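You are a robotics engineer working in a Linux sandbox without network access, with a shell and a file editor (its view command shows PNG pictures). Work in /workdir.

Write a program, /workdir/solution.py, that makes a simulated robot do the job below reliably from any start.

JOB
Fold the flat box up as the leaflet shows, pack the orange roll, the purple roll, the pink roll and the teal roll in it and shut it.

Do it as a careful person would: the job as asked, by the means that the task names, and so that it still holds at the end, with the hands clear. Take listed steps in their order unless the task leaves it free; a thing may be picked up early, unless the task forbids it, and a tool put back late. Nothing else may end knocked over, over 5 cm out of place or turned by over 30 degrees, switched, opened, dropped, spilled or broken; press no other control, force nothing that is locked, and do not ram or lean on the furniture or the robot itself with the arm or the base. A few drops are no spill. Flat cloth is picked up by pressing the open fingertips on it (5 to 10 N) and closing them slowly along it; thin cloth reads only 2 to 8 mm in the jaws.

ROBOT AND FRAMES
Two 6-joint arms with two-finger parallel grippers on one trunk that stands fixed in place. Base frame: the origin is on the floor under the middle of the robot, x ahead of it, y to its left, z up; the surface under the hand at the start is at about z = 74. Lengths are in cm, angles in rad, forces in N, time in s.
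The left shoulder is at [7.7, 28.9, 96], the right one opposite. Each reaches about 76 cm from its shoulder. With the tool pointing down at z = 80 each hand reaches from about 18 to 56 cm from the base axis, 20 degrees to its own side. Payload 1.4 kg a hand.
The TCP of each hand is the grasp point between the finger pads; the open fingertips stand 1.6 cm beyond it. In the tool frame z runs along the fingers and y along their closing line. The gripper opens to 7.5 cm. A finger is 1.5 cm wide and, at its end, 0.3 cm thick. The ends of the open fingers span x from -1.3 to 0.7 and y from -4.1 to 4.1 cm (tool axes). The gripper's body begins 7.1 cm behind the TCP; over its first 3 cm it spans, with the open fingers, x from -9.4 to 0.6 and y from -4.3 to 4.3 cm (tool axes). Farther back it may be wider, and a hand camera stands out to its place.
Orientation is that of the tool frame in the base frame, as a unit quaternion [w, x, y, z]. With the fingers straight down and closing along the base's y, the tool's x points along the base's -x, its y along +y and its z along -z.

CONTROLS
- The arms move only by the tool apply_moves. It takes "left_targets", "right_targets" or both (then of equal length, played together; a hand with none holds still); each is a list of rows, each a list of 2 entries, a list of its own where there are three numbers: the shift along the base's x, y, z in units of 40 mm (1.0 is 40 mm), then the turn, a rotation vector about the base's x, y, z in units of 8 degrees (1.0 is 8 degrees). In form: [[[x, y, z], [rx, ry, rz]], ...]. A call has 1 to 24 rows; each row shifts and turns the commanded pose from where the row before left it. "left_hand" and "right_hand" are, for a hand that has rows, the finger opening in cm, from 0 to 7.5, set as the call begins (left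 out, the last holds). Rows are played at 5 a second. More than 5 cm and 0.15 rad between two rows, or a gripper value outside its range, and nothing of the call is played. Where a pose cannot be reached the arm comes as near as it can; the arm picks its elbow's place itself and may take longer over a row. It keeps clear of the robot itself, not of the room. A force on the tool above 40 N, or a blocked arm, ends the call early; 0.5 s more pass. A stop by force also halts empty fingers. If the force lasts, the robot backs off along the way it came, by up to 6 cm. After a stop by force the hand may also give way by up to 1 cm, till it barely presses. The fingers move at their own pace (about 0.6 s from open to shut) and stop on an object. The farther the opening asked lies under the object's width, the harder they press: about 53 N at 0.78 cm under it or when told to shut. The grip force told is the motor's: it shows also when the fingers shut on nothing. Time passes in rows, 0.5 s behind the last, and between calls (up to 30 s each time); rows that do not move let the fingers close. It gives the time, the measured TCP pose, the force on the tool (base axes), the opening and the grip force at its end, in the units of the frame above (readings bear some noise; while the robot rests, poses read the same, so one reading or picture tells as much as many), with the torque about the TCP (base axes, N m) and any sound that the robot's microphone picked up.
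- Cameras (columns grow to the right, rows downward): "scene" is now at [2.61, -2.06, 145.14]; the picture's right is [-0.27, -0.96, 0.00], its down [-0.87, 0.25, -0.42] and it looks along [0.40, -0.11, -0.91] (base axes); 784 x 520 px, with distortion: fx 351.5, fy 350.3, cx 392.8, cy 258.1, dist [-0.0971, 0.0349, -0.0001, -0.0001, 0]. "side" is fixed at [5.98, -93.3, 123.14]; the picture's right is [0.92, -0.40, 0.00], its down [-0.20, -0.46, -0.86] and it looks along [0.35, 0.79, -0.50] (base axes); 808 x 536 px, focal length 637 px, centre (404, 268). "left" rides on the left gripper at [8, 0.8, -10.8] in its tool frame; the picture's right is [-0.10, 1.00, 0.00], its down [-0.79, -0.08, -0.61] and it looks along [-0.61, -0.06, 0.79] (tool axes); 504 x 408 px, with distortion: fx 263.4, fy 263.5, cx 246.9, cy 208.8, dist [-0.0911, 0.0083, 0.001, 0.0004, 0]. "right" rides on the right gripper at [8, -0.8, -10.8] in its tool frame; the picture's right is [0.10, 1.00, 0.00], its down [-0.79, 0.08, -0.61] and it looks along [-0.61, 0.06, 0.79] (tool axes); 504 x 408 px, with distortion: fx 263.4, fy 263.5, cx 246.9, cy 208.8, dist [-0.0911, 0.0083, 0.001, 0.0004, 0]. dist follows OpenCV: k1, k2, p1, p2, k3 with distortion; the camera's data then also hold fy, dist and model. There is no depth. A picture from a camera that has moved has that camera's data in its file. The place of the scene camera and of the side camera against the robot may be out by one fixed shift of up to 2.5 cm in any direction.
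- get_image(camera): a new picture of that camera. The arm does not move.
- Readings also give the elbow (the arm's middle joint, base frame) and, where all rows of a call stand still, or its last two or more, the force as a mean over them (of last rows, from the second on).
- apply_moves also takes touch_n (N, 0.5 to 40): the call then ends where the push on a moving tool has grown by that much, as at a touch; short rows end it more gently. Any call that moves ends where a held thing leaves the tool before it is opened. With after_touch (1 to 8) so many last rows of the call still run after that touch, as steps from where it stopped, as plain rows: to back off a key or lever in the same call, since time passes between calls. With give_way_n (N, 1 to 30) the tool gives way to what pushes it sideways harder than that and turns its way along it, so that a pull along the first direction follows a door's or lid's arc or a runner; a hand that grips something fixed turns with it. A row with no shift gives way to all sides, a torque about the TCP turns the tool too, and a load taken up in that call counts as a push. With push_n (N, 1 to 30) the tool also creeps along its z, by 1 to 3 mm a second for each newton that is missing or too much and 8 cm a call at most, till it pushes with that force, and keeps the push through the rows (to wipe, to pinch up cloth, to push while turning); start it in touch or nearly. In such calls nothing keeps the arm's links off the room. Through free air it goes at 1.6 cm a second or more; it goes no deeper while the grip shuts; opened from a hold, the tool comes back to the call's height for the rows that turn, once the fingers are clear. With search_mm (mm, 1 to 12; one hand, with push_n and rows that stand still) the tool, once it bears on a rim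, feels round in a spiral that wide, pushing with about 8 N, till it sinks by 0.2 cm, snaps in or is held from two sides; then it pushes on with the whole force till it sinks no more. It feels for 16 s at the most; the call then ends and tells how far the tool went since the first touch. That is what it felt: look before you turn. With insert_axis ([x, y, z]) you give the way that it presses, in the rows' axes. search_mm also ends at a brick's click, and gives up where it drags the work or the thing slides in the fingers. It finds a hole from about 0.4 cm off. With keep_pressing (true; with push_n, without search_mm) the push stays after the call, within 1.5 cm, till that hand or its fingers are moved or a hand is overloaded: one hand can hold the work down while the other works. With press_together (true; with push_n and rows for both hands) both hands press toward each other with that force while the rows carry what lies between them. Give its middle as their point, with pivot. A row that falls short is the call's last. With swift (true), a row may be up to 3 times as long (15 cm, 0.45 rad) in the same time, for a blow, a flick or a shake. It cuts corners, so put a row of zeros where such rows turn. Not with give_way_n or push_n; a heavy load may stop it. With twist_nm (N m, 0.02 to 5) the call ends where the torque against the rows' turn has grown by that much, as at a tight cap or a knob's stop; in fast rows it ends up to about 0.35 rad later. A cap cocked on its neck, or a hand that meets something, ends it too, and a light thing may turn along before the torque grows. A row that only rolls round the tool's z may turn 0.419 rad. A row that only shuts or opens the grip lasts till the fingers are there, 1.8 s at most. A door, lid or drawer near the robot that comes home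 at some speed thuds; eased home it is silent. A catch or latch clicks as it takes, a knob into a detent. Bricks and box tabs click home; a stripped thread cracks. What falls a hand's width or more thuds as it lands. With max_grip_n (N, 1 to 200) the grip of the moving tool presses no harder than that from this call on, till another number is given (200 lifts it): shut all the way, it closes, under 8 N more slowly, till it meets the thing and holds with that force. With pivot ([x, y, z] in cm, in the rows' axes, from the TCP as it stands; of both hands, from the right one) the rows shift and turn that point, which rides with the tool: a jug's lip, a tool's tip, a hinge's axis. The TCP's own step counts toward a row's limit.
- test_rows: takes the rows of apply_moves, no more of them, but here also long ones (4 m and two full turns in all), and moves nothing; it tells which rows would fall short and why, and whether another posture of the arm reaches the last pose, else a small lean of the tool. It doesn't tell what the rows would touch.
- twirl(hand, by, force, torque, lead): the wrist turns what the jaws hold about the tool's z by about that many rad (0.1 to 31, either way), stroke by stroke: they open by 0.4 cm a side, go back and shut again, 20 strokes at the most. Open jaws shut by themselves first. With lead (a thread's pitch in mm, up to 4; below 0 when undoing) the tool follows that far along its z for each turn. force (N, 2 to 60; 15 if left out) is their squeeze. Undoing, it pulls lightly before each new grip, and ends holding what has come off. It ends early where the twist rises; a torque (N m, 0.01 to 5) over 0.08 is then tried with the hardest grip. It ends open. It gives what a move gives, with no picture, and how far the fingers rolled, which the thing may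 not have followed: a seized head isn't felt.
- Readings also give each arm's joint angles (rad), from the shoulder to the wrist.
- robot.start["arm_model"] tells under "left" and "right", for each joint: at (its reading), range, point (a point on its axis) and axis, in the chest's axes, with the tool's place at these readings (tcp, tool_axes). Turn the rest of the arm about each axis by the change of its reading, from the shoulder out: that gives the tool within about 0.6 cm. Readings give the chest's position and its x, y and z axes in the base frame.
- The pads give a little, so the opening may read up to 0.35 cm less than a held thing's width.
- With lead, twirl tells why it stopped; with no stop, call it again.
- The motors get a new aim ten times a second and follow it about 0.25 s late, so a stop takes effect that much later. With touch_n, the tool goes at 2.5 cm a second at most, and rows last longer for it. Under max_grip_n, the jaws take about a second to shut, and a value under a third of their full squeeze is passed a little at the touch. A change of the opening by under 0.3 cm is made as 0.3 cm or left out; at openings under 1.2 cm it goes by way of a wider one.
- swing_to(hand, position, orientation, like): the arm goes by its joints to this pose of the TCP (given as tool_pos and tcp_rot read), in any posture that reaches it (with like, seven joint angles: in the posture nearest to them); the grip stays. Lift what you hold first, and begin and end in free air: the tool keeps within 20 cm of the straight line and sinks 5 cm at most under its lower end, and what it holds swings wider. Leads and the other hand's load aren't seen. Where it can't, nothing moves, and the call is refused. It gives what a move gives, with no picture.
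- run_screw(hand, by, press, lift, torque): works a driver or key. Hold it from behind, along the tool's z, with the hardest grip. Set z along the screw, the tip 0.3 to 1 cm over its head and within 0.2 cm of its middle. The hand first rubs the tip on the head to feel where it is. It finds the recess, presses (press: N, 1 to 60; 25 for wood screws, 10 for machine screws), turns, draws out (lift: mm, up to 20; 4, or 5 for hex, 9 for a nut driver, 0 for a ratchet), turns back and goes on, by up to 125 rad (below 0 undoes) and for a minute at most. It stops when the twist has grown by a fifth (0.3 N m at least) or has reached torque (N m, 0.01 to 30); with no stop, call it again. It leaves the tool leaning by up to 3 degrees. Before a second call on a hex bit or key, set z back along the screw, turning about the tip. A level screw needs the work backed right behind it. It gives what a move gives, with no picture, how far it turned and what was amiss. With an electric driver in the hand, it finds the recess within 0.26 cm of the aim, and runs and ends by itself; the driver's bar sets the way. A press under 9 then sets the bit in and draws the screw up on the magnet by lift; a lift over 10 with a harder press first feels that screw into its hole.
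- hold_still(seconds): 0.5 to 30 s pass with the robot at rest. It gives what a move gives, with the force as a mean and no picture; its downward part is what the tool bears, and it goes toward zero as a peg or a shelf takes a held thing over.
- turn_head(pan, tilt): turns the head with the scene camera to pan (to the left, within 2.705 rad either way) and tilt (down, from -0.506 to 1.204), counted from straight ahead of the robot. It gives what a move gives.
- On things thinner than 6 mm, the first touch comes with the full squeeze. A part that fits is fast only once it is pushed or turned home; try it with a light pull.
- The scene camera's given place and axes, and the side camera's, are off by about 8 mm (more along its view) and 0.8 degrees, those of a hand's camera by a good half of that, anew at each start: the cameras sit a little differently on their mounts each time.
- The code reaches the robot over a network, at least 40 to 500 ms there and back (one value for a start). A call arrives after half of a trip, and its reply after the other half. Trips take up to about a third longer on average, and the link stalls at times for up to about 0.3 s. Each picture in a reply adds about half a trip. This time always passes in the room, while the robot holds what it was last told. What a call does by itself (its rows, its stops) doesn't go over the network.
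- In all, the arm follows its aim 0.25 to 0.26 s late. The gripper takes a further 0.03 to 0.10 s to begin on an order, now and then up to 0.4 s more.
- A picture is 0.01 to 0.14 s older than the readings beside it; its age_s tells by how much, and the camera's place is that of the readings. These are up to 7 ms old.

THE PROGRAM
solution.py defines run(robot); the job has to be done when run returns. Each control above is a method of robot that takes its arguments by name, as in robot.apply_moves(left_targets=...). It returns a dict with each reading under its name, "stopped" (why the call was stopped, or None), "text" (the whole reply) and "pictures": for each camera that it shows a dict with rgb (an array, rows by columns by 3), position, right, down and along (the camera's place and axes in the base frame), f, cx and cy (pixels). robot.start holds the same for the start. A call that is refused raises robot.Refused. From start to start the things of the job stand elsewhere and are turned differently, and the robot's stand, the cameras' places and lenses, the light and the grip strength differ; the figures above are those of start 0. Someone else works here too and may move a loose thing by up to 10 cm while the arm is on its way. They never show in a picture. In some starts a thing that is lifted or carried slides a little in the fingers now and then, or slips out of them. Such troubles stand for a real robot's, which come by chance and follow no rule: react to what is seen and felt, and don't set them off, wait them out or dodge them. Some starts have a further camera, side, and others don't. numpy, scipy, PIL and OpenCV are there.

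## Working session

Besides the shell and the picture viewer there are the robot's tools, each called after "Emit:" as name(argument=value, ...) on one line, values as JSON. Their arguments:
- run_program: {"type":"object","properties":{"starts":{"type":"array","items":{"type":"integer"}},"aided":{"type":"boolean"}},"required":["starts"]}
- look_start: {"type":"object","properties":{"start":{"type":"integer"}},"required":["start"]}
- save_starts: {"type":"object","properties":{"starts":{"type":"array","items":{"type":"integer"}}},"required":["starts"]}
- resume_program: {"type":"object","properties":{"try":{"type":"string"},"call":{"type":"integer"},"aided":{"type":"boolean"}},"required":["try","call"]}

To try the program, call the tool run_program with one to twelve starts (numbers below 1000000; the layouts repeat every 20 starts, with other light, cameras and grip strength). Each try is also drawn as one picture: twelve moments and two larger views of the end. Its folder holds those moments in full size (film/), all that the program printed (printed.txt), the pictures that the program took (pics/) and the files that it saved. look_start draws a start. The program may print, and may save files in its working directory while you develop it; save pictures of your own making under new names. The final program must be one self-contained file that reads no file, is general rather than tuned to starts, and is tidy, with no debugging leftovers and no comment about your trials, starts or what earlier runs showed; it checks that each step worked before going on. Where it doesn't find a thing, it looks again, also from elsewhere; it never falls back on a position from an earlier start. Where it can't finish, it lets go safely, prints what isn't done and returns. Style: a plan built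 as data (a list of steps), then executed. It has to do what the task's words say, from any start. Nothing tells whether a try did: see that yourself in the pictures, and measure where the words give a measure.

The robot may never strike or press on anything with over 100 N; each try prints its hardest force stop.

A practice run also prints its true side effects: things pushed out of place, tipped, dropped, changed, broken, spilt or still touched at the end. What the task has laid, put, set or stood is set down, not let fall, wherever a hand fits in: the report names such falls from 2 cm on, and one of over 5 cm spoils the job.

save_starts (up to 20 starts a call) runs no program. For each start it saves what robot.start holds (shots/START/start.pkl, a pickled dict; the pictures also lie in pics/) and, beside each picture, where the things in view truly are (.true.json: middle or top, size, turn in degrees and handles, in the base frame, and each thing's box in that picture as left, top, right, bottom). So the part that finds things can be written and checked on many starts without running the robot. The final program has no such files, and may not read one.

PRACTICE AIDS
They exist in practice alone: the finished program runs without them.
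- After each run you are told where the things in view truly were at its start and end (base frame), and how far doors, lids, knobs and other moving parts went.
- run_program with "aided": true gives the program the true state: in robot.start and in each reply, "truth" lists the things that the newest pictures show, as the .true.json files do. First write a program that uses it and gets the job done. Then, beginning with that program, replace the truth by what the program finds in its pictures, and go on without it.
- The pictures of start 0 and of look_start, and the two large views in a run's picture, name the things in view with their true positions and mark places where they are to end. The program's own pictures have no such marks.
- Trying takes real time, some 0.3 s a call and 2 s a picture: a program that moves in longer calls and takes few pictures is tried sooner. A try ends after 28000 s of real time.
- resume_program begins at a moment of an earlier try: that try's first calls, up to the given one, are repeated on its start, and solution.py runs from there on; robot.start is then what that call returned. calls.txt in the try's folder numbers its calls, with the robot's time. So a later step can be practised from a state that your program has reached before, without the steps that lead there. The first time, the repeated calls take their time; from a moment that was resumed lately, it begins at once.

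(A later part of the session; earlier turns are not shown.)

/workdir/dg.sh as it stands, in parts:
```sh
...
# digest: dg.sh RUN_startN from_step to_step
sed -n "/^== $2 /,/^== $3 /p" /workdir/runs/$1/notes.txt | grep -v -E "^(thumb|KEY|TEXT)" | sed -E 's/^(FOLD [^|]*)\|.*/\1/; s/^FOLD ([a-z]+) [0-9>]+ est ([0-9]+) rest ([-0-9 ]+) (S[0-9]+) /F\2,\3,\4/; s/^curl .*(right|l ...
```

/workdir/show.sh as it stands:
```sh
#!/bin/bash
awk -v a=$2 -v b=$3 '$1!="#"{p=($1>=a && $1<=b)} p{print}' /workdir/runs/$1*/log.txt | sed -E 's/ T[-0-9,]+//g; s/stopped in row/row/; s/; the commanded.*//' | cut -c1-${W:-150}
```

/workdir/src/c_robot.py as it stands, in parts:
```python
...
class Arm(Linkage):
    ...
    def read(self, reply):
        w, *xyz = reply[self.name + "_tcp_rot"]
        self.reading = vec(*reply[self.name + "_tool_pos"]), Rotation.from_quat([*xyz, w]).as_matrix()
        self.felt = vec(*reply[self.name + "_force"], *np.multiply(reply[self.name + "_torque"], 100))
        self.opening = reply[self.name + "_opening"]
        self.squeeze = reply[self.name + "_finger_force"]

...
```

```bash
cd /workdir && cat src/g_front.py
```

```text
# ---------------------------------------------------------------- rolling the front wall over the ears

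FRONT = ["front wall", "wall top", "inner wall"]
WALL_TOP = 4.22

# The outer finger holds the front wall while the inner one comes over it. Each row: the wall's angle, how far up it
# the outer fingertip is, the hand's roll, its opening, and the outward force and the torque that it exerts.
UNDER = vec(17, 3.1, -45, WIDE, 0, 0)
LIFTING = np.array([(47, 3.0, -49, WIDE, -4, 20), (66, 3.0, -54, WIDE, -5, 20), (85, 2.9, -58, WIDE, -5.5, 20),
                    (88, 2.7, -66, 6.6, -4, 14), (89, 2.7, -66, 5.8, -4, 14), (90, 2.7, -66, 5.0, -4, 14), (90, 2.7, -64, 4.3, -4, 14)])
ROLLING = np.array([(90, 2.7, -52, 3.7, -3, 12), (89, 2.7, -38, 3.5, -2, 12), (88, 2.7, -26, 3.4, -1, 12),
                    (88, 2.7, -16, 3.2, 0, 10), (88, 2.2, -5, 3.0, 0, 8)])
CLOSING = np.array([(89, height, 0, opening, -1, 8) for height, opening in ((2, 2.9), (1.7, 2.5), (1.5, 2.1), (1.5, 1.7), (1.5, 1.35))])
SHEARING = np.array([(90, 1.5, roll, 1 + roll / 30, -1, 8 + 5 * roll) for roll in (0, 4, 8, 12)])

LOCKED = dict.fromkeys(FRONT + ["far side", "near side", "far front ear", "near front ear"], 89)
CLOSED, LIFTED = vec(6, 47, 12), vec(52, 48, 0)     # the three creases as the edge is taken, and with the wall raised


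def front_shape(*angles):
    return dict(zip(FRONT, angles))


def base_hold(robot, arm, poses, press, ys):
    """Where the other hand can press the base down, out of the way of these poses; None if nowhere."""
    holds = (brace_pose(robot, robot.other(arm), [(x, y) for x in (0, -3, 3)], joints_of(arm, poses), press) for y in ys)
    return next((hold for hold in holds if hold is not None), None)


def front_cuts(robot):
    return [cut for cut in sections(robot, FRONT) if cut.arm.name == "left"]


def curled(roll):
    return vec(9, roll + 71, 10)


def front_grip(cut):
    """The roll with which the inner wall's edge is taken, how deep, and the creases' angles once it is held."""
    roll = np.clip(cut.rests.sum() - 90, -25, 15)
    closed = CLOSED if cut.rests[0] < 10 else cut.rests + vec(0, 90 + roll - cut.rests.sum(), 0)
    return closed.sum() - 90, pinch_depth(cut, closed.sum() - 90), closed


def plan_raise(robot):
    rolls, cuts = np.arange(10, 31, 5), front_cuts(robot)
    first, depth, closed = front_grip(cuts[0])

    def pose(cut, angles, back=0):
        return cut.pinch(angles, angles.sum() - 90, depth, back)[0]

    def rate(cut):
        poses = [cut.pinch(cut.rests, first, depth, back)[0] for back in (6, 0)] + [pose(cut, LIFTED)]
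        rooms = np.minimum.accumulate(cut.room(poses + [pose(cut, curled(roll)) for roll in rolls], 4, 0, NAMES))[3:]
        cut.most = rolls[rooms > 0].max(initial=0)
        return cut.most and (cut.most + 15 - abs(cut.lean) / 3 - abs(cut.along)) / 32

    rating, cut = best_of(cuts, rate)
    poses = [pose(cut, closed, 7), pose(cut, curled(cut.most)), pose(cut, LIFTED), pose(cut, LIFTED, 5)]
    hold = base_hold(robot, cut.arm, poses, 20, (0, -2, -4, -6)) if rating > 0 else None
    return rating * (hold is not None), (cut, hold)


def raise_front(robot):
    """Pinch the inner wall's lifted edge, crease the wall top by it, and then the front wall."""
    cut, hold = planned(robot, plan_raise)
    arm, over, (first, depth, closed) = cut.arm, curled(cut.most), front_grip(cut)
    note("raise", arm.name, cut.along, cut.lean, cut.flip, cut.most, round(depth, 1))
    brace(robot, robot.other(arm), hold, 20, .15 * robot.box.R[:, 1])
    take_edge(robot, cut, first, depth, closed, 2)
    robot.box = robot.box.folded(front_shape(*closed))

    def bend(angles, force, twist):
        """How much higher than planned the hand stays."""
        goal = cut.pinch(angles, angles.sum() - 90, depth)[0]
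        if arm.margin(arm.joints(*goal)) <= 0:
            return 0
        trace(angles.round(), np.round(force, 1))
        robot.move(arm, goal, step=.5, swing=5, load=cut.load(goal, cut.corners(angles)[1], force, twist), wait=2)
        return arm.now[0][2] - goal[0][2]

    push, high = 4, 0
    for angles in *np.linspace(closed, over, 6), over, over:
        high = bend(angles, (-4, -push), 20)
        push = np.clip(push + np.clip(max(6 - arm.felt[2], 3 * high), -1, 2), 3, 14)
    depth += np.clip(-high - .3, 0, 1)      # the front wall lay on the table, so a low hand holds the card that much deeper
    eased = vec(12, 60, 3)
    bend(eased, (0, 3), 5)
    for angles in np.linspace(eased, LIFTED, 4)[1:]:
        bend(angles, 4.8 * heading(angles[0] + 90), 0)
    rests = springs_back_to(np.maximum(over, LIFTED))
    bend(rests, (0, 0), 0)
    robot.move(arm, grip=4, wait=3)
    robot.move(arm, cut.pinch(rests, rests.sum() - 90, depth, 5)[0], step=1.2)
    robot.box = robot.box.folded(front_shape(*rests))


def on_front(cut, angle, height, roll, opening, *_, back=0):
    """The hand with its outer finger against the front wall."""
    tip = height * heading(angle) + HALF * heading(angle - 90)
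    corner = (WIDTH["front wall"] + .2) * heading(angle) + HALF * heading(angle - 90)
    tip = tip + heading(roll) * max(0, (corner - tip) @ heading(roll))
    return cut.pose(tip, roll, opening / 2, back)


def plan_roll(robot):
    def poses(cut):
        return [on_front(cut, *UNDER, back=6)] + [on_front(cut, *stage) for stage in (UNDER, *LIFTING, *ROLLING, *SHEARING[::3])]

    def rate(cut):
        room = cut.room(poses(cut), 5, 8, NAMES).min()
        return (room > 0) * (min(room, 1) + 2 - abs(cut.lean) / 20 - abs(cut.along) / 5) / 1.8

    rating, cut = best_of(front_cuts(robot), rate)
    hold = base_hold(robot, cut.arm, poses(cut)[::3] + poses(cut)[-1:], 20, (0, -2, -4, -6)) if rating > 0 else None
    return rating * (hold is not None), (cut, hold)


def roll_front(robot):
    """Raise the front wall with one finger, turn the inner wall down with the other and squeeze the tabs home."""
    cut, hold = planned(robot, plan_roll)
    arm = cut.arm
    note("roll", arm.name, cut.along, cut.lean, cut.flip)
    brace(robot, robot.other(arm), hold, 20, .15 * robot.box.R[:, 1])
    robot.travel(arm, on_front(cut, *UNDER, back=6), WIDE)
    robot.look(arm.name)
    cut.aim()
    robot.move(arm, on_front(cut, *UNDER), step=1, wait=1)
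    robot.settle(arm, .25)
    robot.box = robot.box.folded(front_shape(50, 50, 40))
    inward, push = 0, 0

    def go(stage, **options):
        """Go to a stage, with the inward and the downward push; how far outward and upward of it the hand stays."""
        trace(stage, round(inward, 1), round(push, 1))
        goal = on_front(cut, *stage)
        load = cut.load(goal, (0, 0), (stage[4] - 1.5 * inward, 6.7 * cos(stage[0]) - push), stage[5] + 5 * inward)
        with contextlib.suppress(Stopped):
            robot.move(arm, goal, step=.5, swing=4, load=load, **{"grip": stage[3], "squeeze": 200, "wait": 1, **options})
        error = arm.now[0] - goal[0] + TIP * (arm.now[1] - goal[1])[:, 2]
        return error @ cut.out, error[2]

    for stage in LIFTING:
        for _ in range(4):
            out, up = go(stage)
            push = np.clip(push + np.clip(2 * up, -2.5, 2.5), -8, 0)
            if stage[0] > 80 and out > .35:
                inward = min(inward + min(out, 1), 2)
            elif up > -.6:
                break
        if stage[0] > 80 and max(out, -up) > 1.5:
            raise Failed("the front wall does not rise")
    push = 0
    for stage in ROLLING:
        for _ in range(9 if stage[1] < 2.5 else 2):
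            up = go(stage)[1]
            if up < .3:
                break
            push = min(push + min(3 * up, 2.5), 22)
    if up > .6:
        raise Failed("the inner wall does not go down")
    push, inward = push / 2 * (up > -1), 0
    for stage in CLOSING:
        for _ in range(3):
            up = go(stage)[1]
            push = np.clip(push + np.clip(2 * up, -2, 2), -2, 15 if stage[3] > 2.2 else 4)
            if up < .4:
                break
    push = min(push, 2)
    for squeeze in (22, 35, 48):
        go(SHEARING[0], grip=0, squeeze=squeeze, wait=5)
        if arm.opening < 1.15:
            break
    if arm.opening < .6:
        raise Failed("the fingers missed the inner wall")
    push = 4
    for stage in SHEARING:
        go(stage, grip=0, squeeze=22, wait=2)
    robot.move(arm, grip=3, load=arm.load * [1, 1, 1, 0, 0, 0], wait=3)
    robot.move(arm, wait=2)
    robot.rise(arm, 6)
    robot.box = robot.box.folded(LOCKED)


def on_wall_top(box, R):
    return placed(box.at((0, 8.2, WALL_TOP + .1)), R)


def plan_press(robot):
    def rate(option):
        arm, lean, R = option
        room = merit(robot, arm, [lifted(on_wall_top(robot.box, R), by) for by in (0, 5)], other=False, press=15)
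        return min(room, 1) * (1.5 - abs(lean) / 40 - .3 * (arm.name == "left"))

    return best_of([(arm, lean, tool(robot.box.R[:, 0], 0, lean, flip))
                    for arm in robot.arms.values() for lean in (0, -15, 15) for flip in (1, -1)], rate)


def press_home(robot):
    """Press on the wall top with both fingertips until the inner wall's tabs are home in their slots."""
    arm, _, R = planned(robot, plan_press)
    robot.make_way(arm, [lifted(on_wall_top(robot.box, R), by) for by in (0, 5)])
    robot.travel(arm, lifted(on_wall_top(robot.box, R), 5), WIDE)
    robot.look(arm.name)
    pose = on_wall_top(robot.box, R)
    robot.move(arm, lifted(pose, 1), wait=1)
    robot.settle(arm, .2)
    pose = lifted(pose, robot.land(arm, pose))
    with contextlib.suppress(Stopped):
        for force in (5, 10, 15, 20, 24, 28):
            robot.move(arm, pose, load=wrench(-UP * force, TIP * R[:, 2]), wait=1)
            if arm.felt[2] > 26 and robot.clicks >= 2 or np.linalg.norm(arm.told[0] - pose[0]) > 7.8:
                break
    robot.move(arm, wait=4)
    robot.rise(arm)
```

```bash
cd /workdir && for s in 3 8 15; do echo "--- $s"; sed -n '/^== 10 /,$p' runs/110_start$s/notes.txt | grep -v -E "^(thumb|KEY|TEXT)" | sed -E 's/^(FOLD [^|]*)\|.*/\1/' | cut -c1-140 | head -48; done
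```

```text
--- 3
== 10 fold the front wall up call 484
FOLD iw 0>35 est 5 rest 6 -1 S13 
FOLD iw 5>46 est 12 rest 14 1 S8 
FOLD iw 12>49 est 14 rest 15 1 S10 
FOLD iw 14>52 est 16 rest 19 1 S6 
room ['plan_raise', 'plan_roll'] 0.48 1 [ 37.5 -14.  -15. ]
slide [ 39.5 -21.2  -2.8] [ 37.5 -14.  -15. ] {'right': array([  0., -30.,   0.]), 'left': array([ 0., 11.,  0.])}
raise left -1.5 -20 1 30 1.3
brace right [ 0.  -6.   0.3] [ 0.3  0.7 -0.7]
647 done 368s cpu 33 fw8/23 wt58/53 iw7/0 B39,-15,-13 d0.5,0.6,0.2
== 11 roll the inner wall in and lock its tabs call 647
roll left -1.5 -10 1
FAILED the fingers missed the inner wall
670 failed nfe82/91 fw9/50 wt50/50 iw8/40 B38,-15,-12 d0.5,-0.6,0.8
roll left -1.5 -10 1
brace right [ 0.  -4.   0.3] [ 0.4  0.3 -0.9]
FAILED the fingers missed the inner wall
717 failed B38,-15,-12 d0.6,-0.8,0.6
roll left 0 -10 1
brace right [-0.  -4.   0.3] [ 0.4  0.3 -0.9]
FAILED the fingers missed the inner wall
762 failed B38,-14,-13 d0.6,-0.8,-0.2
roll left 0 -10 1
brace right [-0.  -4.   0.3] [ 0.4  0.3 -0.9]
FAILED the fingers missed the inner wall
808 failed B38,-14,-13 d0.4,-0.8,-0.2
roll left 0 -10 1
brace right [ 0.  -4.   0.3] [ 0.4  0.3 -0.9]
FAILED the fingers missed the inner wall
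855 failed wt54/50 B37,-14,-13 d0.3,-0.8,0.2
roll left 0 -10 1
brace right [-0.  -4.   0.3] [ 0.2  0.4 -0.9]
FAILED the fingers missed the inner wall
903 failed B37,-14,-13 d0.4,-0.8,0.4
roll left 0 -10 1
brace right [-0.  -4.   0.3] [ 0.2  0.4 -0.9]
FAILED the fingers missed the inner wall
954 failed B37,-13,-13 d0.4,-0.7,0.5
954 done 1571s cpu 445 B37,-13,-13 d0.4,-0.7,0.5
--- 8
== 10 fold the front wall up call 680
FOLD iw 0>21 est 0 rest 0 -0 S13 
room ['plan_thumb'] 0 1 [ 39. -26.   0.]
slide [ 38.7 -24.2  -1.8] [ 39.   -26.    -1.77] {'right': array([0., 0., 0.])}
FOLD iw 0>34 est 5 rest -0 11 S25 
FOLD iw 5>37 est 7 rest 1 16 S8 
FOLD iw 7>40 est 8 rest 0 17 S10 
FOLD iw 8>43 est 10 rest 0 18 S6 
FOLD iw 10>46 est 12 rest 0 18 S18 
FOLD iw 12>49 est 14 rest 0 19 S8 
FOLD iw 14>52 est 16 rest 0 21 S10 
room ['plan_raise', 'plan_roll'] 0 0.65 [ 37.5 -24.  -30. ]
slide [ 38.5 -32.6  -1.6] [ 37.5 -24.  -30. ] {'right': array([  4., -30.,   0.]), 'left': array([-0., 11.,  0.])}
slide [ 37.  -25.3 -24.6] [ 37.5 -24.  -30. ] {'right': array([  4., -30.,   0.]), 'left': array([ 0., 11.,  0.])}
slide [ 37.2 -24.9 -26.9] [ 37.5  -24.   -26.92] {'right': array([0., 0., 0.])}
room ['plan_raise'] 0 1 [ 37.5 -24.  -35. ]
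slide [ 37.4 -24.3 -26.4] [ 37.5 -24.  -35. ] {'right': array([  4., -26.,   0.]), 'left': array([ 0., 11.,  0.])}
slide [ 37.4 -24.4 -31. ] [ 37.5 -24.  -35. ] {'right': array([  4., -26.,   0.]), 'left': array([ 0., 11.,  0.])}
raise left -1.5 -30 1 25 1.3
brace right [ 3.  -2.   0.3] [ 0.   0.6 -0.8]
1035 done 752s cpu 78 ns78/82 fw30/23 wt-0/50 iw46/0 B39,-23,-31 d1.0,1.6,1.2
== 11 roll the inner wall in and lock its tabs call 1035
roll left -1.5 -30 1
STOP 1049 stopped in row 2 (left hand): the arm was blocked (hand on something outside); the commanded pose is now the m
STOP 1054 stopped in row 2 (right hand): the force on the tool passed its limit at 40 N (the readings are from after the
STOP 1066 stopped in row 2 (left hand): the arm was blocked (hand on something outside); the commanded pose is now the m
STOP 1070 stopped in row 2 (left hand): the arm was blocked (hand on something outside); the commanded pose is now the m
STOP 1074 stopped in row 2 (left hand): the arm was blocked (hand on something outside); the commanded pose is now the m
STOP 1078 stopped in row 2 (left hand): the arm was blocked (hand on something outside); the commanded pose is now the m
STOP 1083 stopped in row 2 (left hand): the arm was blocked (hand on something outside); the commanded pose is now the m
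STOP 1087 stopped in row 2 (left hand): the arm was blocked (hand on something outside); the commanded pose is now the m
STOP 1091 stopped in row 2 (left hand): the arm was blocked (hand on something outside); the commanded pose is now the m
FAILED the fingers missed the inner wall
1098 failed fs87/81 ns87/82 ffe89/84 nfe89/78 fw88/50 wt8/50 iw128/40 B38,-23,-27 d0.2,1.1,4.3
vantage 0.2
1111 front fs83/81 ffe84/84 nfe80/78 fw42/59 wt1/35 iw70/4 B39,-22,-28 d0.9,0.5,1.3
room ['plan_raise', 'plan_roll'] 0.65 0.93 [ 36. -20. -25.]
slide [ 37.7 -23.  -29.3] [ 36. -20. -25.] {'right': array([  4., -30.,   0.]), 'left': array([4., 4., 0.])}
raise left 0 -30 1 30 2.2
brace right [-0.  -6.   0.3] [ 0.3  0.5 -0.8]
roll left 0 -30 1
FAILED the inner wall does not go down
1204 failed fs80/81 ns79/82 ffe117/84 nfe112/78 fw94/50 wt8/50 iw89/40 B38,-20,-25 d1.2,1.0,0.5
vantage 0.2
1217 front ffe84/84 nfe80/78 fw54/47 wt2/57 iw76/45 B38,-20,-25 d1.0,0.9,0.2
roll left 0 -30 1
brace right [-0.  -4.   0.3] [ 0.3  0.4 -0.9]
STOP 1238 stopped in row 2 (left hand): the arm was blocked (hand on something outside); the commanded pose is now the m
--- 15
== 10 fold the front wall up call 553
FOLD iw 0>46 est 12 rest 10 -1 S13 
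FOLD iw 12>49 est 14 rest 17 -1 S8 
FOLD iw 14>52 est 16 rest 24 0 S10 
room ['plan_raise', 'plan_roll'] -0.0 0.84 [ 34.5 -20.  -20. ]
slide [ 40.1 -22.9  11.1] [ 34.5 -20.  -20. ] {'right': array([  4., -30.,   0.]), 'left': array([-0., 11.,  0.])}
slide [ 34.8 -23.3  -8.8] [ 34.5 -20.  -20. ] {'right': array([  4., -30.,   0.]), 'left': array([ 0., 11.,  0.])}
raise left 1.5 -30 1 25 1.3
brace right [ 0.  -6.   0.3] [ 0.3  0.4 -0.9]
710 done 351s cpu 50 fs74/83 ffe66/84 fw25/23 wt46/50 iw4/0 B38,-20,-16 d-1.5,1.0,0.1
== 11 roll the inner wall in and lock its tabs call 710
roll left 0 -30 1
STOP 722 stopped in row 2 (right hand): the force on the tool passed its limit at 40 N (the readings are from after the
FAILED the inner wall does not go down
747 failed fs85/83 ffe112/84 nfe115/91 fw92/50 wt71/50 iw18/40 B37,-20,-16 d-2.0,0.2,0.5
vantage 0.2
760 front ffe83/84 nfe87/91 fw53/49 wt47/57 iw9/42 B37,-20,-16 d-1.1,0.6,0.8
roll left 0 -30 1
brace right [ 0.  -4.   0.3] [ 0.3  0.4 -0.9]
STOP 788 stopped in row 2 (left hand): the arm was blocked (hand on something outside); the commanded pose is now the m
STOP 793 stopped in row 2 (left hand): the arm was blocked (hand on something outside); the commanded pose is now the m
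STOP 798 stopped in row 2 (left hand): the arm was blocked (hand on something outside); the commanded pose is now the m
STOP 803 stopped in row 2 (left hand): the arm was blocked (hand on something outside); the commanded pose is now the m
STOP 808 stopped in row 2 (left hand): the arm was blocked (hand on something outside); the commanded pose is now the m
STOP 813 stopped in row 2 (left hand): the arm was blocked (hand on something outside); the commanded pose is now the m
STOP 817 stopped in row 8 (left hand): the arm was blocked (hand on something outside); the commanded pose is now the m
FAILED the fingers missed the inner wall
824 failed fs89/83 ns89/81 ffe89/84 fw84/50 wt74/50 iw62/40 B38,-20,-16 d-0.6,1.3,1.7
vantage 0.2
837 front fs85/83 ns84/81 ffe80/84 fbe80/89 fw42/46 wt44/57 iw35/43 B38,-19,-19 d-1.0,0.7,1.3
roll left 0 -30 1
brace right [-3.  -2.   0.3] [-0.   0.8 -0.5]
STOP 865 stopped in row 2 (left hand): the arm was blocked; the commanded pose is now the measured one
STOP 869 stopped in row 2 (left hand): the arm was blocked; the commanded pose is now the measured one
FAILED the fingers missed the inner wall
877 failed ffe66/84 fw14/50 wt50/50 iw40/40 B38,-19,-19 d-0.9,1.0,1.4
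roll left 0 -20 1
brace right [-3.  -2.   0.3] [-0.   0.8 -0.5]
STOP 922 stopped in row 2 (left hand): the arm was blocked; the commanded pose is now the measured one
FAILED the fingers missed the inner wall
930 failed fs89/83 ns89/81 ffe89/84 fw88/50 wt87/50 iw73/40 B38,-19,-19 d0.5,-0.3,1.1
vantage 0.2
944 front fs85/83 ns84/81 ffe82/84 fw48/50 wt53/57 iw41/36 B38,-19,-20 d-0.8,0.9,1.1
roll left 0 -30 1
brace right [-3.  -2.   0.3] [-0.   0.8 -0.5]
FAILED the fingers missed the inner wall
985 failed fs82/83 ffe66/84 fw16/50 wt53/50 iw41/40 B38,-19,-20 d-0.5,1.3,1.1
vantage 0.2
```

```bash
cd /workdir && W=150 ./show.sh 110_start15 712 747; for s in 9 6 0 1 5 16; do grep -E "^(raise|roll) left|done.* fw[0-9]+/23" runs/110_start$s/notes.txt | cut -c1-120 | tr '\n' ';'; echo; done
```

```text
713 roll_front:1624 L7 e-0.1,0.3,0.0 r0,0,0 F-3,2,2 o7.4g0 | 
714 settle:838 L2 e0.2,0.1,0.0 r0,0,0 F-2,2,2 o7.4g0 | 
# [ 47.    3.  -49.    7.4  -4.   20. ] 0 0
715 go:1635 L2 e0.3,0.0,-0.4 r1,-1,-1 F2,1,-4 o7.4g1 d8/0.23/0.13 | fw37
716 go:1635 L2 e0.4,-0.4,0.9 r-1,-2,-1 F3,4,-5 o7.5g2 d7/0.20/0.12 | fs73 ffe75 fw53 bw2 B37.5,-19.9,-16.0,0.3
717 go:1635 L1 e0.4,-0.5,1.1 r-1,-2,-1 F3,3,-5 o7.5g2 d6/0.19/0.12 | 
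# [ 66.    3.  -54.    7.4  -5.   20. ] 0 0.0
718 go:1635 L3 e0.2,-0.8,1.0 r0,-2,-1 F1,4,-1 o7.5g2 | ffe86 fw80
# [ 85.    2.9 -58.    7.4  -5.5  20. ] 0 0.0
719 go:1635 L3 e0.3,-0.1,0.1 r1,-1,0 F1,7,2 o7.4g2 | ffe101 nfe93 fw91 wt43 bw0 B37.5,-20.0,-16.0
# [ 88.    2.7 -66.    6.6  -4.   14. ] 0 0.0
720 go:1635 L3 e0.0,0.1,-0.6 r1,0,1 F2,4,1 o6.7g2 | ffe91 nfe89 fw85
# [ 88.    2.7 -66.    6.6  -4.   14. ] 0 -1.2
721 go:1635 L2 e0.0,0.1,-0.6 r1,0,0 F2,3,0 o6.7g1 | 
# [ 89.    2.7 -66.    5.8  -4.   14. ] 0 -2.4
# STOP 722 row 2 (right hand): the force on the tool passed its limit at 40 N (the readings are from after the
722 go:1635 L2 e0.4,0.2,0.0 r1,-1,1 F1,3,1 o5.8g1 | fs74 ffe88 fw84 wt42
723 recover:815 R3 e0.1,0.1,0.0 r0,-1,0 F-1,1,7 o0.0g0 | ffe83 nfe87 fw71 B37.3,-20.3,-16.0
724 recover:815 R3 e0.1,0.2,-0.1 r0,-1,0 F-1,1,17 o0.0g0 d6/0.26/0.16 | 
725 go:1635 L2 e0.0,0.0,0.1 r0,0,0 F-2,4,0 o5.8g1 | ffe86 fw79
# [ 90.    2.7 -66.    5.   -4.   14. ] 0 -2.1
726 go:1635 L2 e0.2,-0.4,1.2 r-1,-1,-1 F-4,6,1 o5.0g2 | ffe99 nfe94 fw91
# [ 90.    2.7 -64.    4.3  -4.   14. ] 0 0.0
727 go:1635 L2 e0.3,-0.4,1.6 r-2,-2,-1 F-1,6,-1 o4.3g0 | ffe100 nfe103
# [ 90.    2.7 -52.    3.7  -3.   12. ] 0 0
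728 go:1635 L4 e0.4,-0.5,1.7 r-2,-1,-1 F-3,7,2 o3.7g0 | nfe109 fw92
# [ 90.    2.7 -52.    3.7  -3.   12. ] 0 2.5
729 go:1635 L2 e0.5,-0.5,1.6 r-2,-1,-1 F-2,6,4 o3.7g0 | 
# [ 89.    2.7 -38.    3.5  -2.   12. ] 0 5.0
730 go:1635 L5 e0.5,-0.6,1.8 r-2,-1,0 F-3,4,8 o3.4g0 | ns83 ffe102 nfe115 wt43 iw8
# [ 89.    2.7 -38.    3.5  -2.   12. ] 0 7.5
731 go:1635 L2 e0.8,-0.7,2.0 r-2,-2,0 F-1,3,10 o3.4g0 d6/0.19/0.12 | fs76
# [ 88.    2.7 -26.    3.4  -1.   12. ] 0 10.0
732 go:1635 L2 e0.9,-0.8,2.5 r-7,-1,0 F-5,7,17 o3.4g0 d11/0.36/0.22 | ffe104 nfe128 fw94 wt44 iw13
733 go:1635 L2 e1.0,-0.9,2.6 r-3,-1,0 F-6,6,20 o3.3g0 d11/0.30/0.13 | fs78 ffe108 wt54 iw7
# [ 88.    2.7 -26.    3.4  -1.   12. ] 0 12.5
734 go:1635 L2 e1.3,-0.9,2.8 r-3,-2,0 F-3,6,22 o3.3g0 d12/0.34/0.15 | 
# [ 88.    2.7 -16.    3.2   0.   10. ] 0 15.0
735 go:1635 L2 e1.1,-1.0,2.9 r-6,-2,0 F-5,5,21 o3.3g0 d12/0.39/0.21 | fs79 ffe110 nfe126 wt58 iw11
736 go:1635 L2 e1.1,-1.0,2.8 r-3,-2,0 F-4,5,21 o3.3g0 d12/0.35/0.14 | fs80 ffe111 nfe122 wt62
# [ 88.    2.7 -16.    3.2   0.   10. ] 0 17.5
737 go:1635 L2 e1.1,-1.0,2.8 r-3,-2,0 F-4,4,21 o3.3g0 d12/0.34/0.13 | nfe121
# [88.   2.2 -5.   3.   0.   8. ] 0 20.0
738 go:1635 L2 e1.2,-1.1,3.7 r-7,-2,0 F-5,6,24 o3.0g0 d13/0.38/0.19 | fs82 nfe119 wt64 iw18
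739 go:1635 L2 e1.2,-1.1,3.6 r-3,-2,1 F-4,5,24 o3.0g0 d13/0.34/0.15 | fs83 nfe115 fw93 iw24
# [88.   2.2 -5.   3.   0.   8. ] 0 22
740 go:1635 L2 e1.1,-1.1,3.5 r-3,-2,1 F-4,4,23 o3.0g0 d13/0.33/0.14 | wt65 iw23
# [88.   2.2 -5.   3.   0.   8. ] 0 22
741 go:1635 L2 e1.1,-1.1,3.5 r-3,-2,1 F-4,4,24 o3.0g0 d13/0.33/0.15 | fs84 ffe112 wt67 iw21
# [88.   2.2 -5.   3.   0.   8. ] 0 22
742 go:1635 L2 e1.1,-1.1,3.4 r-3,-2,1 F-5,3,23 o3.0g0 d13/0.33/0.14 | ns84 wt68 iw20
# [88.   2.2 -5.   3.   0.   8. ] 0 22
743 go:1635 L2 e1.2,-1.1,3.6 r-3,-2,1 F-4,3,24 o3.0g0 d13/0.33/0.14 | iw19
# [88.   2.2 -5.   3.   0.   8. ] 0 22
744 go:1635 L2 e1.2,-1.1,3.5 r-3,-2,1 F-4,3,24 o3.0g0 d13/0.33/0.14 | wt70
# [88.   2.2 -5.   3.   0.   8. ] 0 22
745 go:1635 L2 e1.1,-1.1,3.4 r-2,-2,1 F-4,3,23 o3.0g0 d13/0.33/0.14 | iw18
# [88.   2.2 -5.   3.   0.   8. ] 0 22
746 go:1635 L2 e1.2,-1.1,3.5 r-3,-2,1 F-4,3,24 o3.0g0 d13/0.33/0.14 | fs85 wt71
# [88.   2.2 -5.   3.   0.   8. ] 0 22
747 go:1635 L2 e1.1,-1.1,3.5 r-3,-2,1 F-4,3,23 o3.0g0 d13/0.33/0.14 | 
# FAILED the inner wall does not go down
# 747 failed fs85/83 ffe112/84 nfe115/91 fw92/50 wt71/50 iw18/40 B37,-20,-16 d-2.0,0.2,0.5
raise left -1.5 -30 1 25 1.2;raise left 0 -20 1 30 2.2;836 done 605s cpu 111 fw21/23 wt55/53 iw2/0 B37,-14,-12 d-0.1,0.9,0.3;roll left -1.5 -10 1;
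raise left -3 -30 1 30 1.2;608 done 286s cpu 41 fw22/23 wt54/53 iw5/0 B36,-20,-15 d0.2,0.8,-0.1;roll left -1.5 -20 1;
raise left 3 -30 1 20 1.3;580 done 366s cpu 47 fw24/23 wt46/47 iw3/0 B35,-20,-13 d0.2,0.6,-1.0;roll left 0 -20 1;
raise left -1.5 -10 1 15 1.3;roll left 1.5 -20 1;
raise left -1.5 -20 1 30 1.3;477 done 156s cpu 11 fw17/23 wt61/53 B37,-17,-16 d0.1,-1.0,-1.9;roll left 0 -20 1;
raise left 1.5 -30 1 25 1.2;544 done 265s cpu 38 fw17/23 wt56/50 iw3/0 B39,-20,-25 d1.2,-0.2,0.4;roll left -1.5 -20 1;
```

```bash
cd /workdir && cat > rl.py <<'EOF'
import sys,re
# digest of each roll: the last state in each stage
for run in sys.argv[1:]:
    L=open(f'runs/{run}/log.txt').read().split('\n'); A={}; rows=[]; on=False; st=None
    for l in L:
        if not l.startswith('#'):
            for n,v in re.findall(r' (fw|wt|iw|ffe|nfe)(-?\d+)',l.split('|')[-1]): A[n]=int(v)
        if l.startswith('# roll left'): on=True; rows=[]; head=l[2:]+f" from {A.get('fw')},{A.get('wt')},{A.get('iw')}"; st=None
        elif on and l.startswith('# ['):
            s=l[3:l.index(']')].split(); k=(s[2].rstrip('.'),s[3].rstrip('.'),s[1])
            if k!=st: rows.append([k,'',0]); st=k
            rows[-1].append(l.split()[-1]); rows[-1][2]+=1
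        elif on and ' go:' in l and rows:
            e=re.search(r' e([-\d.]+),([-\d.]+),([-\d.]+)',l); g=re.search(r'o([\d.]+)g(\d+)',l)
            rows[-1][1]=f"{e[2]},{e[3]} g{g[2]} {A.get('fw')},{A.get('wt')},{A.get('iw')}"
        elif on and (l.startswith('# FAILED') or 'rolled' in l):
            print(run,head,'|',' | '.join(f"{r[0][0]}/{r[0][1]}x{r[2]} {r[1]}" for r in rows[:12]),'=>',l[:40]); on=False; print()
EOF
python3 rl.py 110_start{9,6,0,1,5,16}; python3 rl.py 110_start15 | head -8;  python3 rl.py 110_start3 | head -1
```

```text
110_start9 roll left -1.5 -10 1 from 21,55,2 | -49/7.4x1 -0.9,1.3 g1 64,55,2 | -54/7.4x1 -1.0,1.1 g2 76,55,2 | -58/7.4x1 -0.7,0.5 g2 89,55,2 | -66/6.6x1 -0.4,-0.1 g0 83,55,2 | -66/5.8x1 -0.6,0.3 g1 87,55,2 | -66/5x1 -0.6,0.3 g0 89,55,2 | -64/4.3x1 -0.5,0.4 g0 89,55,2 | -52/3.7x2 -0.2,0.2 g1 85,55,2 | -38/3.5x1 -0.5,0.2 g0 91,63,7 | -26/3.4x2 -0.4,0.3 g0 91,74,9 | -16/3.2x2 -0.3,0.3 g1 91,87,9 | -5/3x4 -0.4,-2.0 g2 91,99,46 => # 889 rolled fs88/89 ns88/89 ffe90/89 fw

110_start6 roll left -1.5 -20 1 from 22,54,5 | -49/7.4x1 -0.7,1.6 g2 62,54,5 | -54/7.4x1 -1.0,1.7 g1 83,54,5 | -58/7.4x1 -0.4,0.8 g1 91,54,5 | -66/6.6x1 -0.2,-0.1 g1 85,54,5 | -66/5.8x1 -0.2,0.3 g1 89,54,5 | -66/5x1 -0.2,0.5 g1 91,54,5 | -64/4.3x1 -0.2,0.5 g0 91,54,5 | -52/3.7x2 -0.1,0.3 g1 86,57,5 | -38/3.5x1 -0.4,0.2 g0 91,69,9 | -26/3.4x2 -0.2,0.2 g1 87,80,10 | -16/3.2x1 -0.3,0.3 g0 90,85,13 | -5/3x5 -0.3,-0.8 g0 90,98,43 => # 664 rolled fs88/89 ns88/89 ffe90/89 fw

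110_start0 roll left 0 -20 1 from 24,46,3 | -49/7.4x1 -0.7,0.9 g2 63,46,3 | -54/7.4x1 -0.5,0.8 g2 72,46,3 | -58/7.4x1 -0.4,0.8 g1 91,46,3 | -66/6.6x1 -0.1,-0.3 g1 83,46,3 | -66/5.8x1 -0.2,0.3 g1 88,46,3 | -66/5x1 -0.2,0.5 g1 91,46,3 | -64/4.3x1 -0.2,0.5 g0 91,46,3 | -52/3.7x2 -0.3,0.5 g0 91,50,3 | -38/3.5x1 -0.2,0.0 g0 91,74,8 | -26/3.4x1 -0.2,0.1 g0 91,80,9 | -16/3.2x1 -0.1,0.2 g1 91,90,11 | -5/3x4 -0.3,-0.4 g1 91,98,37 => # 622 rolled fs88/89 ns88/89 ffe90/89 fw

110_start1 roll left 1.5 -20 1 from 27,40,5 | -49/7.4x1 -0.8,1.4 g2 63,40,5 | -54/7.4x1 -0.7,1.3 g2 78,40,5 | -58/7.4x1 -0.3,0.7 g2 91,40,5 | -66/6.6x1 -0.2,-0.2 g1 88,40,5 | -66/5.8x1 -0.1,0.3 g1 91,40,5 | -66/5x1 -0.1,0.3 g0 91,40,5 | -64/4.3x1 -0.1,0.2 g0 91,40,5 | -52/3.7x2 -0.2,0.5 g1 91,47,6 | -38/3.5x1 -0.2,0.1 g0 91,67,13 | -26/3.4x1 -0.2,0.2 g0 91,74,16 | -16/3.2x2 -0.2,0.7 g1 91,76,19 | -5/3x1 -0.3,-1.3 g2 91,98,45 => # 896 rolled fs88/89 ns88/89 ffe90/89 fw

110_start5 roll left 0 -20 1 from 17,61,1 | -49/7.4x1 -0.5,0.6 g2 49,61,1 | -54/7.4x1 -0.8,0.5 g2 68,61,1 | -58/7.4x1 -0.7,0.4 g2 83,61,1 | -66/6.6x1 -0.5,-0.3 g1 77,61,1 | -66/5.8x1 -0.5,0.1 g1 81,61,1 | -66/5x1 -0.6,0.3 g0 86,61,1 | -64/4.3x1 -0.6,0.5 g0 86,61,1 | -52/3.7x1 -0.5,0.3 g0 84,61,1 | -38/3.5x1 -0.6,0.3 g0 88,71,2 | -26/3.4x2 -0.6,0.4 g0 85,82,3 | -16/3.2x1 -0.4,0.2 g1 85,94,6 | -5/3x4 -0.6,-1.0 g2 88,98,50 => # 519 rolled fs88/89 ns88/89 ffe90/89 fw

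110_start16 roll left -1.5 -20 1 from 17,55,3 | -49/7.4x1 -0.7,0.7 g2 53,55,3 | -54/7.4x1 -0.7,0.2 g2 65,55,3 | -58/7.4x1 -0.5,0.2 g2 81,55,3 | -66/6.6x1 -0.3,-0.2 g1 80,55,3 | -66/5.8x1 -0.5,0.2 g0 84,55,3 | -66/5x1 -0.6,0.3 g1 87,55,3 | -64/4.3x1 -0.6,0.8 g0 87,55,3 | -52/3.7x1 -0.5,0.2 g0 85,55,3 | -38/3.5x2 -0.7,0.4 g0 85,68,4 | -26/3.4x1 -0.6,0.0 g0 85,81,8 | -16/3.2x1 -0.6,0.0 g1 87,90,9 | -5/3x3 -0.7,0.3 g0 88,97,19 => # 593 rolled fs88/89 ns88/89 ffe90/89 fw

110_start15 roll left 0 -30 1 from 25,45,4 | -49/7.4x1 -0.5,1.1 g2 53,45,4 | -54/7.4x1 -0.8,1.0 g2 80,45,4 | -58/7.4x1 -0.1,0.1 g2 91,43,4 | -66/6.6x2 0.1,-0.6 g1 85,43,4 | -66/5.8x1 0.0,0.1 g1 79,42,4 | -66/5x1 -0.4,1.2 g2 91,42,4 | -64/4.3x1 -0.4,1.6 g0 91,42,4 | -52/3.7x2 -0.5,1.6 g0 92,42,4 | -38/3.5x2 -0.7,2.0 g0 92,43,8 | -26/3.4x2 -0.9,2.8 g0 94,54,7 | -16/3.2x2 -1.0,2.8 g0 94,62,11 | -5/3x9 -1.1,3.5 g0 93,71,18 => # FAILED the inner wall does not go down

110_start15 roll left 0 -30 1 from 53,47,9 | -49/7.4x1 -2.9,4.5 g0 84,47,9 | -54/7.4x1 -3.2,4.6 g0 80,57,9 | -58/7.4x1 -3.0,3.4 g0 80,71,12 | -66/6.6x1 -2.6,2.8 g0 78,78,15 | -66/5.8x1 -2.6,2.9 g0 76,80,14 | -66/5x1 -2.7,2.9 g0 74,80,14 | -64/4.3x1 -2.7,2.8 g0 71,82,15 | -52/3.7x2 -2.9,2.6 g0 71,82,16 | -38/3.5x2 -3.2,1.8 g0 73,90,20 | -26/3.4x2 -3.3,1.4 g0 74,82,34 | -16/3.2x2 -3.6,0.7 g0 76,73,50 | -5/3x1 -3.5,0.1 g0 84,67,72 => # FAILED the fingers missed the inner wa

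110_start15 roll left 0 -30 1 from 42,44,35 | -49/7.4x1 -3.0,4.5 g0 69,48,35 | -54/7.4x1 -3.3,4.0 g0 53,48,36 | -58/7.4x1 -3.0,3.3 g0 51,53,42 | -66/6.6x1 -2.6,2.5 g0 38,64,52 | -66/5.8x1 -2.6,2.5 g0 36,64,52 | -66/5x1 -2.6,2.5 g0 36,64,52 | -64/4.3x1 -2.6,2.5 g0 36,64,52 | -52/3.7x2 -2.6,1.9 g0 35,64,52 | -38/3.5x2 -2.3,1.4 g0 34,64,54 | -26/3.4x1 -1.3,-1.6 g0 0,74,76 | -16/3.2x1 0.3,-0.9 g0 0,61,65 | -5/3x1 -0.6,-1.3 g0 0,71,73 => # FAILED the fingers missed the inner wa

110_start15 roll left 0 -20 1 from 14,50,40 | -49/7.4x1 -1.1,1.3 g2 62,50,40 | -54/7.4x1 -1.5,1.6 g1 81,46,38 | -58/7.4x1 -1.3,1.6 g0 91,44,38 | -66/6.6x1 -1.2,2.0 g0 91,44,38 | -66/5.8x1 -1.4,2.3 g0 89,47,38 | -66/5x1 -1.5,2.4 g0 80,52,40 | -64/4.3x1 -1.6,2.5 g0 72,56,42 | -52/3.7x2 -1.9,2.4 g0 71,57,43 | -38/3.5x2 -2.1,2.2 g0 69,62,51 | -26/3.4x2 -2.6,2.1 g0 76,62,65 | -16/3.2x2 -2.8,2.3 g0 77,62,66 | -5/3x1 -3.8,-0.9 g0 88,93,60 => # FAILED the fingers missed the inner wa

110_start3 roll left -1.5 -10 1 from 8,58,7 | -49/7.4x1 -0.3,1.5 g2 42,66,7 | -54/7.4x1 -1.6,2.7 g0 37,85,12 | -58/7.4x1 -1.3,2.0 g0 37,95,14 | -66/6.6x1 -1.1,1.6 g0 24,106,17 | -66/5.8x1 -1.2,1.8 g0 22,103,16 | -66/5x1 -1.3,1.9 g0 17,98,16 | -64/4.3x1 -1.4,2.1 g0 14,89,14 | -52/3.7x2 -1.1,0.9 g0 7,72,11 | -38/3.5x1 0.0,-0.8 g0 0,64,11 | -26/3.4x1 0.5,-2.1 g0 8,51,8 | -16/3.2x1 1.3,-2.2 g0 9,51,8 | -5/3x1 0.7,-1.8 g0 9,51,8 => # FAILED the fingers missed the inner wa
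```

```bash
cd /workdir && W=150 ./show.sh 110_start15 748 790
```

```text
748 clear_hands:2208 L5 e0.6,-1.0,2.3 r-1,-2,1 F-5,3,7 o3.5g0 | ns85 ffe103 nfe110 fw90 wt73 iw16
749 clear_hands:2211 L4 e0.9,-0.3,0.6 r-1,-2,1 F5,-2,0 o3.5g0 | ffe87 nfe87 fw76 wt67 iw12
750 rise:852 L5 e-0.1,0.0,-0.3 r0,0,1 F0,1,-2 o3.5g0 | ffe84 fw53 wt47 iw9
751 let_go:1423 R5 e0.1,0.1,0.2 r0,0,0 F-1,1,2 o0.0g0 | 
752 rise:852 R5 e0.0,-0.3,-0.5 r-1,0,0 F0,2,-2 o0.0g0 | 
753 travel:917 R19 e-0.6,-0.4,-0.4 r-1,0,-1 F1,0,-2 o7.4g0 | 
754 travel:917 L24 e2.9,-1.8,-0.1 r-1,0,-2 F2,1,2 o7.4g0 | 
755 travel:917 L4 e-0.1,-0.3,0.2 r0,0,0 F2,0,1 o7.4g0 | 
756 find_things:2237 | 
# look scene 290/299 -0.7,0.2,0.1 0.0,-0.1,0.2 [1181, 1260, 1248, 1169, 1105, 1182, 1255, 1242, 1164, 1099]
# vantage 0.2
758 travel:917 L24 e3.5,13.0,10.4 r-2,1,3 F-4,3,-2 o7.4g0 d17/0.09/0.31 | 
759 travel:917 L11 e-0.8,-0.3,-0.3 r0,1,0 F0,0,2 o7.4g0 | 
# look left 243/398 -3.8,0.0,-0.1 0.0,0.2,-0.3 [307, 304]
# 760 front ffe83/84 nfe87/91 fw53/49 wt47/57 iw9/42 B37,-20,-16 d-1.1,0.6,0.8
# roll left 0 -30 1
# brace right [ 0.  -4.   0.3] [ 0.3  0.4 -0.9]
761 travel:917 L24 e4.6,-4.2,-1.0 r-3,2,-1 F2,1,2 o7.4g0 d6/0.05/0.20 | 
762 travel:917 L6 e-0.1,-0.2,0.2 r0,0,0 F3,1,2 o7.4g0 | 
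763 travel:917 R22 e-0.6,-0.4,-0.4 r-1,1,0 F0,-1,1 o0.0g28 | 
764 land:842 R10 e-0.3,-0.3,-0.4 r-1,1,0 F1,-1,2 o0.0g28 | 
765 land:848 R2 e-0.3,-0.3,-0.3 r-1,1,0 F0,-1,3 o0.0g28 | 
766 land:848 R2 e-0.1,-0.1,0.0 r0,0,0 F0,-1,6 o0.0g28 | 
767 brace:1410 R3 e0.0,-0.2,-0.1 r0,0,0 F0,-1,10 o0.0g28 | fs86 fbe86 fw52
768 brace:1410 R3 e0.1,-0.2,-0.1 r0,-1,0 F0,-4,18 o0.0g28 d6/0.21/0.11 | 
769 brace:1410 R2 e0.0,-0.2,-0.1 r0,-1,0 F0,-4,23 o0.0g28 d8/0.29/0.16 | 
770 brace:1410 R1 e0.1,-0.2,-0.1 r0,-1,0 F0,-4,24 o0.0g28 d8/0.29/0.16 | 
771 travel:917 L20 e-0.7,-0.3,-0.7 r0,2,0 F-3,0,1 o7.4g0 | 
# look left 41/79 -0.1,0.1,0.0 0.0,0.1,1.0 [105, 101]
773 roll_front:1624 L8 e-0.3,0.1,-0.1 r0,2,1 F-4,3,4 o7.4g0 | 
774 settle:838 L2 e0.1,-0.1,0.1 r0,0,0 F-3,1,2 o7.4g0 | 
# [ 47.    3.  -49.    7.4  -4.   20. ] 0 0
775 go:1635 L2 e0.0,-0.8,-0.1 r0,-2,-2 F2,-1,-3 o7.5g0 d8/0.22/0.13 | ffe84 fw56
776 go:1635 L2 e0.2,-1.4,1.7 r-2,-3,-2 F3,2,-4 o7.5g2 | ffe89 nfe89 fw87
777 go:1635 L1 e0.4,-2.9,4.5 r-6,-6,-4 F0,1,-2 o7.4g0 | fw84
# [ 66.    3.  -54.    7.4  -5.   20. ] 0 0.0
778 go:1635 L3 e0.2,-3.2,4.6 r-6,-6,-5 F1,2,2 o7.4g0 | ffe88 nfe88 fw80 wt57
# [ 85.    2.9 -58.    7.4  -5.5  20. ] 0 0.0
779 go:1635 L3 e-0.4,-3.0,3.4 r-5,-5,-5 F2,0,3 o7.4g0 | wt71 iw12
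# [ 88.    2.7 -66.    6.6  -4.   14. ] 0 0.0
780 go:1635 L3 e-0.8,-2.6,2.8 r-4,-4,-4 F1,-1,3 o6.6g0 | fw78 wt78 iw15
# [ 89.    2.7 -66.    5.8  -4.   14. ] 0 0.0
781 go:1635 L2 e-0.8,-2.6,2.9 r-4,-4,-5 F0,0,4 o5.8g0 | fw76 wt80 iw14
# [ 90.    2.7 -66.    5.   -4.   14. ] 0 0.0
782 go:1635 L2 e-0.9,-2.7,2.9 r-4,-4,-5 F-1,-1,4 o5.0g0 | fw74
# [ 90.    2.7 -64.    4.3  -4.   14. ] 0 0.0
783 go:1635 L2 e-0.8,-2.7,2.8 r-4,-4,-5 F-2,0,1 o4.2g0 | ffe87 nfe87 fw71 wt82 iw15
# [ 90.    2.7 -52.    3.7  -3.   12. ] 0 0
784 go:1635 L4 e-0.8,-2.9,2.8 r-6,-3,-5 F-2,0,1 o3.7g0 | nfe89
# [ 90.    2.7 -52.    3.7  -3.   12. ] 0 2.5
785 go:1635 L2 e-0.8,-2.9,2.6 r-5,-3,-5 F-1,-1,1 o3.7g0 | iw16
# [ 89.    2.7 -38.    3.5  -2.   12. ] 0 5.0
786 go:1635 L5 e-0.6,-3.1,1.7 r-5,-2,-3 F0,-2,2 o3.3g0 | fs90 ns90 ffe88 nfe92 fw73 wt90 iw20
# [ 89.    2.7 -38.    3.5  -2.   12. ] 0 7.5
787 go:1635 L2 e-0.4,-3.2,1.8 r-5,-2,-3 F1,-3,5 o3.3g0 d6/0.21/0.14 | 
# [ 88.    2.7 -26.    3.4  -1.   12. ] 0 10.0
# STOP 788 row 2 (left hand): the arm was blocked (hand on something outside)
788 go:1635 L2 e-0.6,-3.3,1.5 r-10,0,-3 F-1,0,2 o3.4g0 d11/0.40/0.27 | fw74 wt84 iw32
789 recover:815 R3 e-0.2,0.0,-0.1 r0,0,0 F-4,-4,17 o0.0g28 | wt85 iw30
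790 recover:815 R2 e-0.1,-0.1,-0.2 r0,1,0 F-4,-4,23 o0.0g28 d8/0.28/0.16 | 
```

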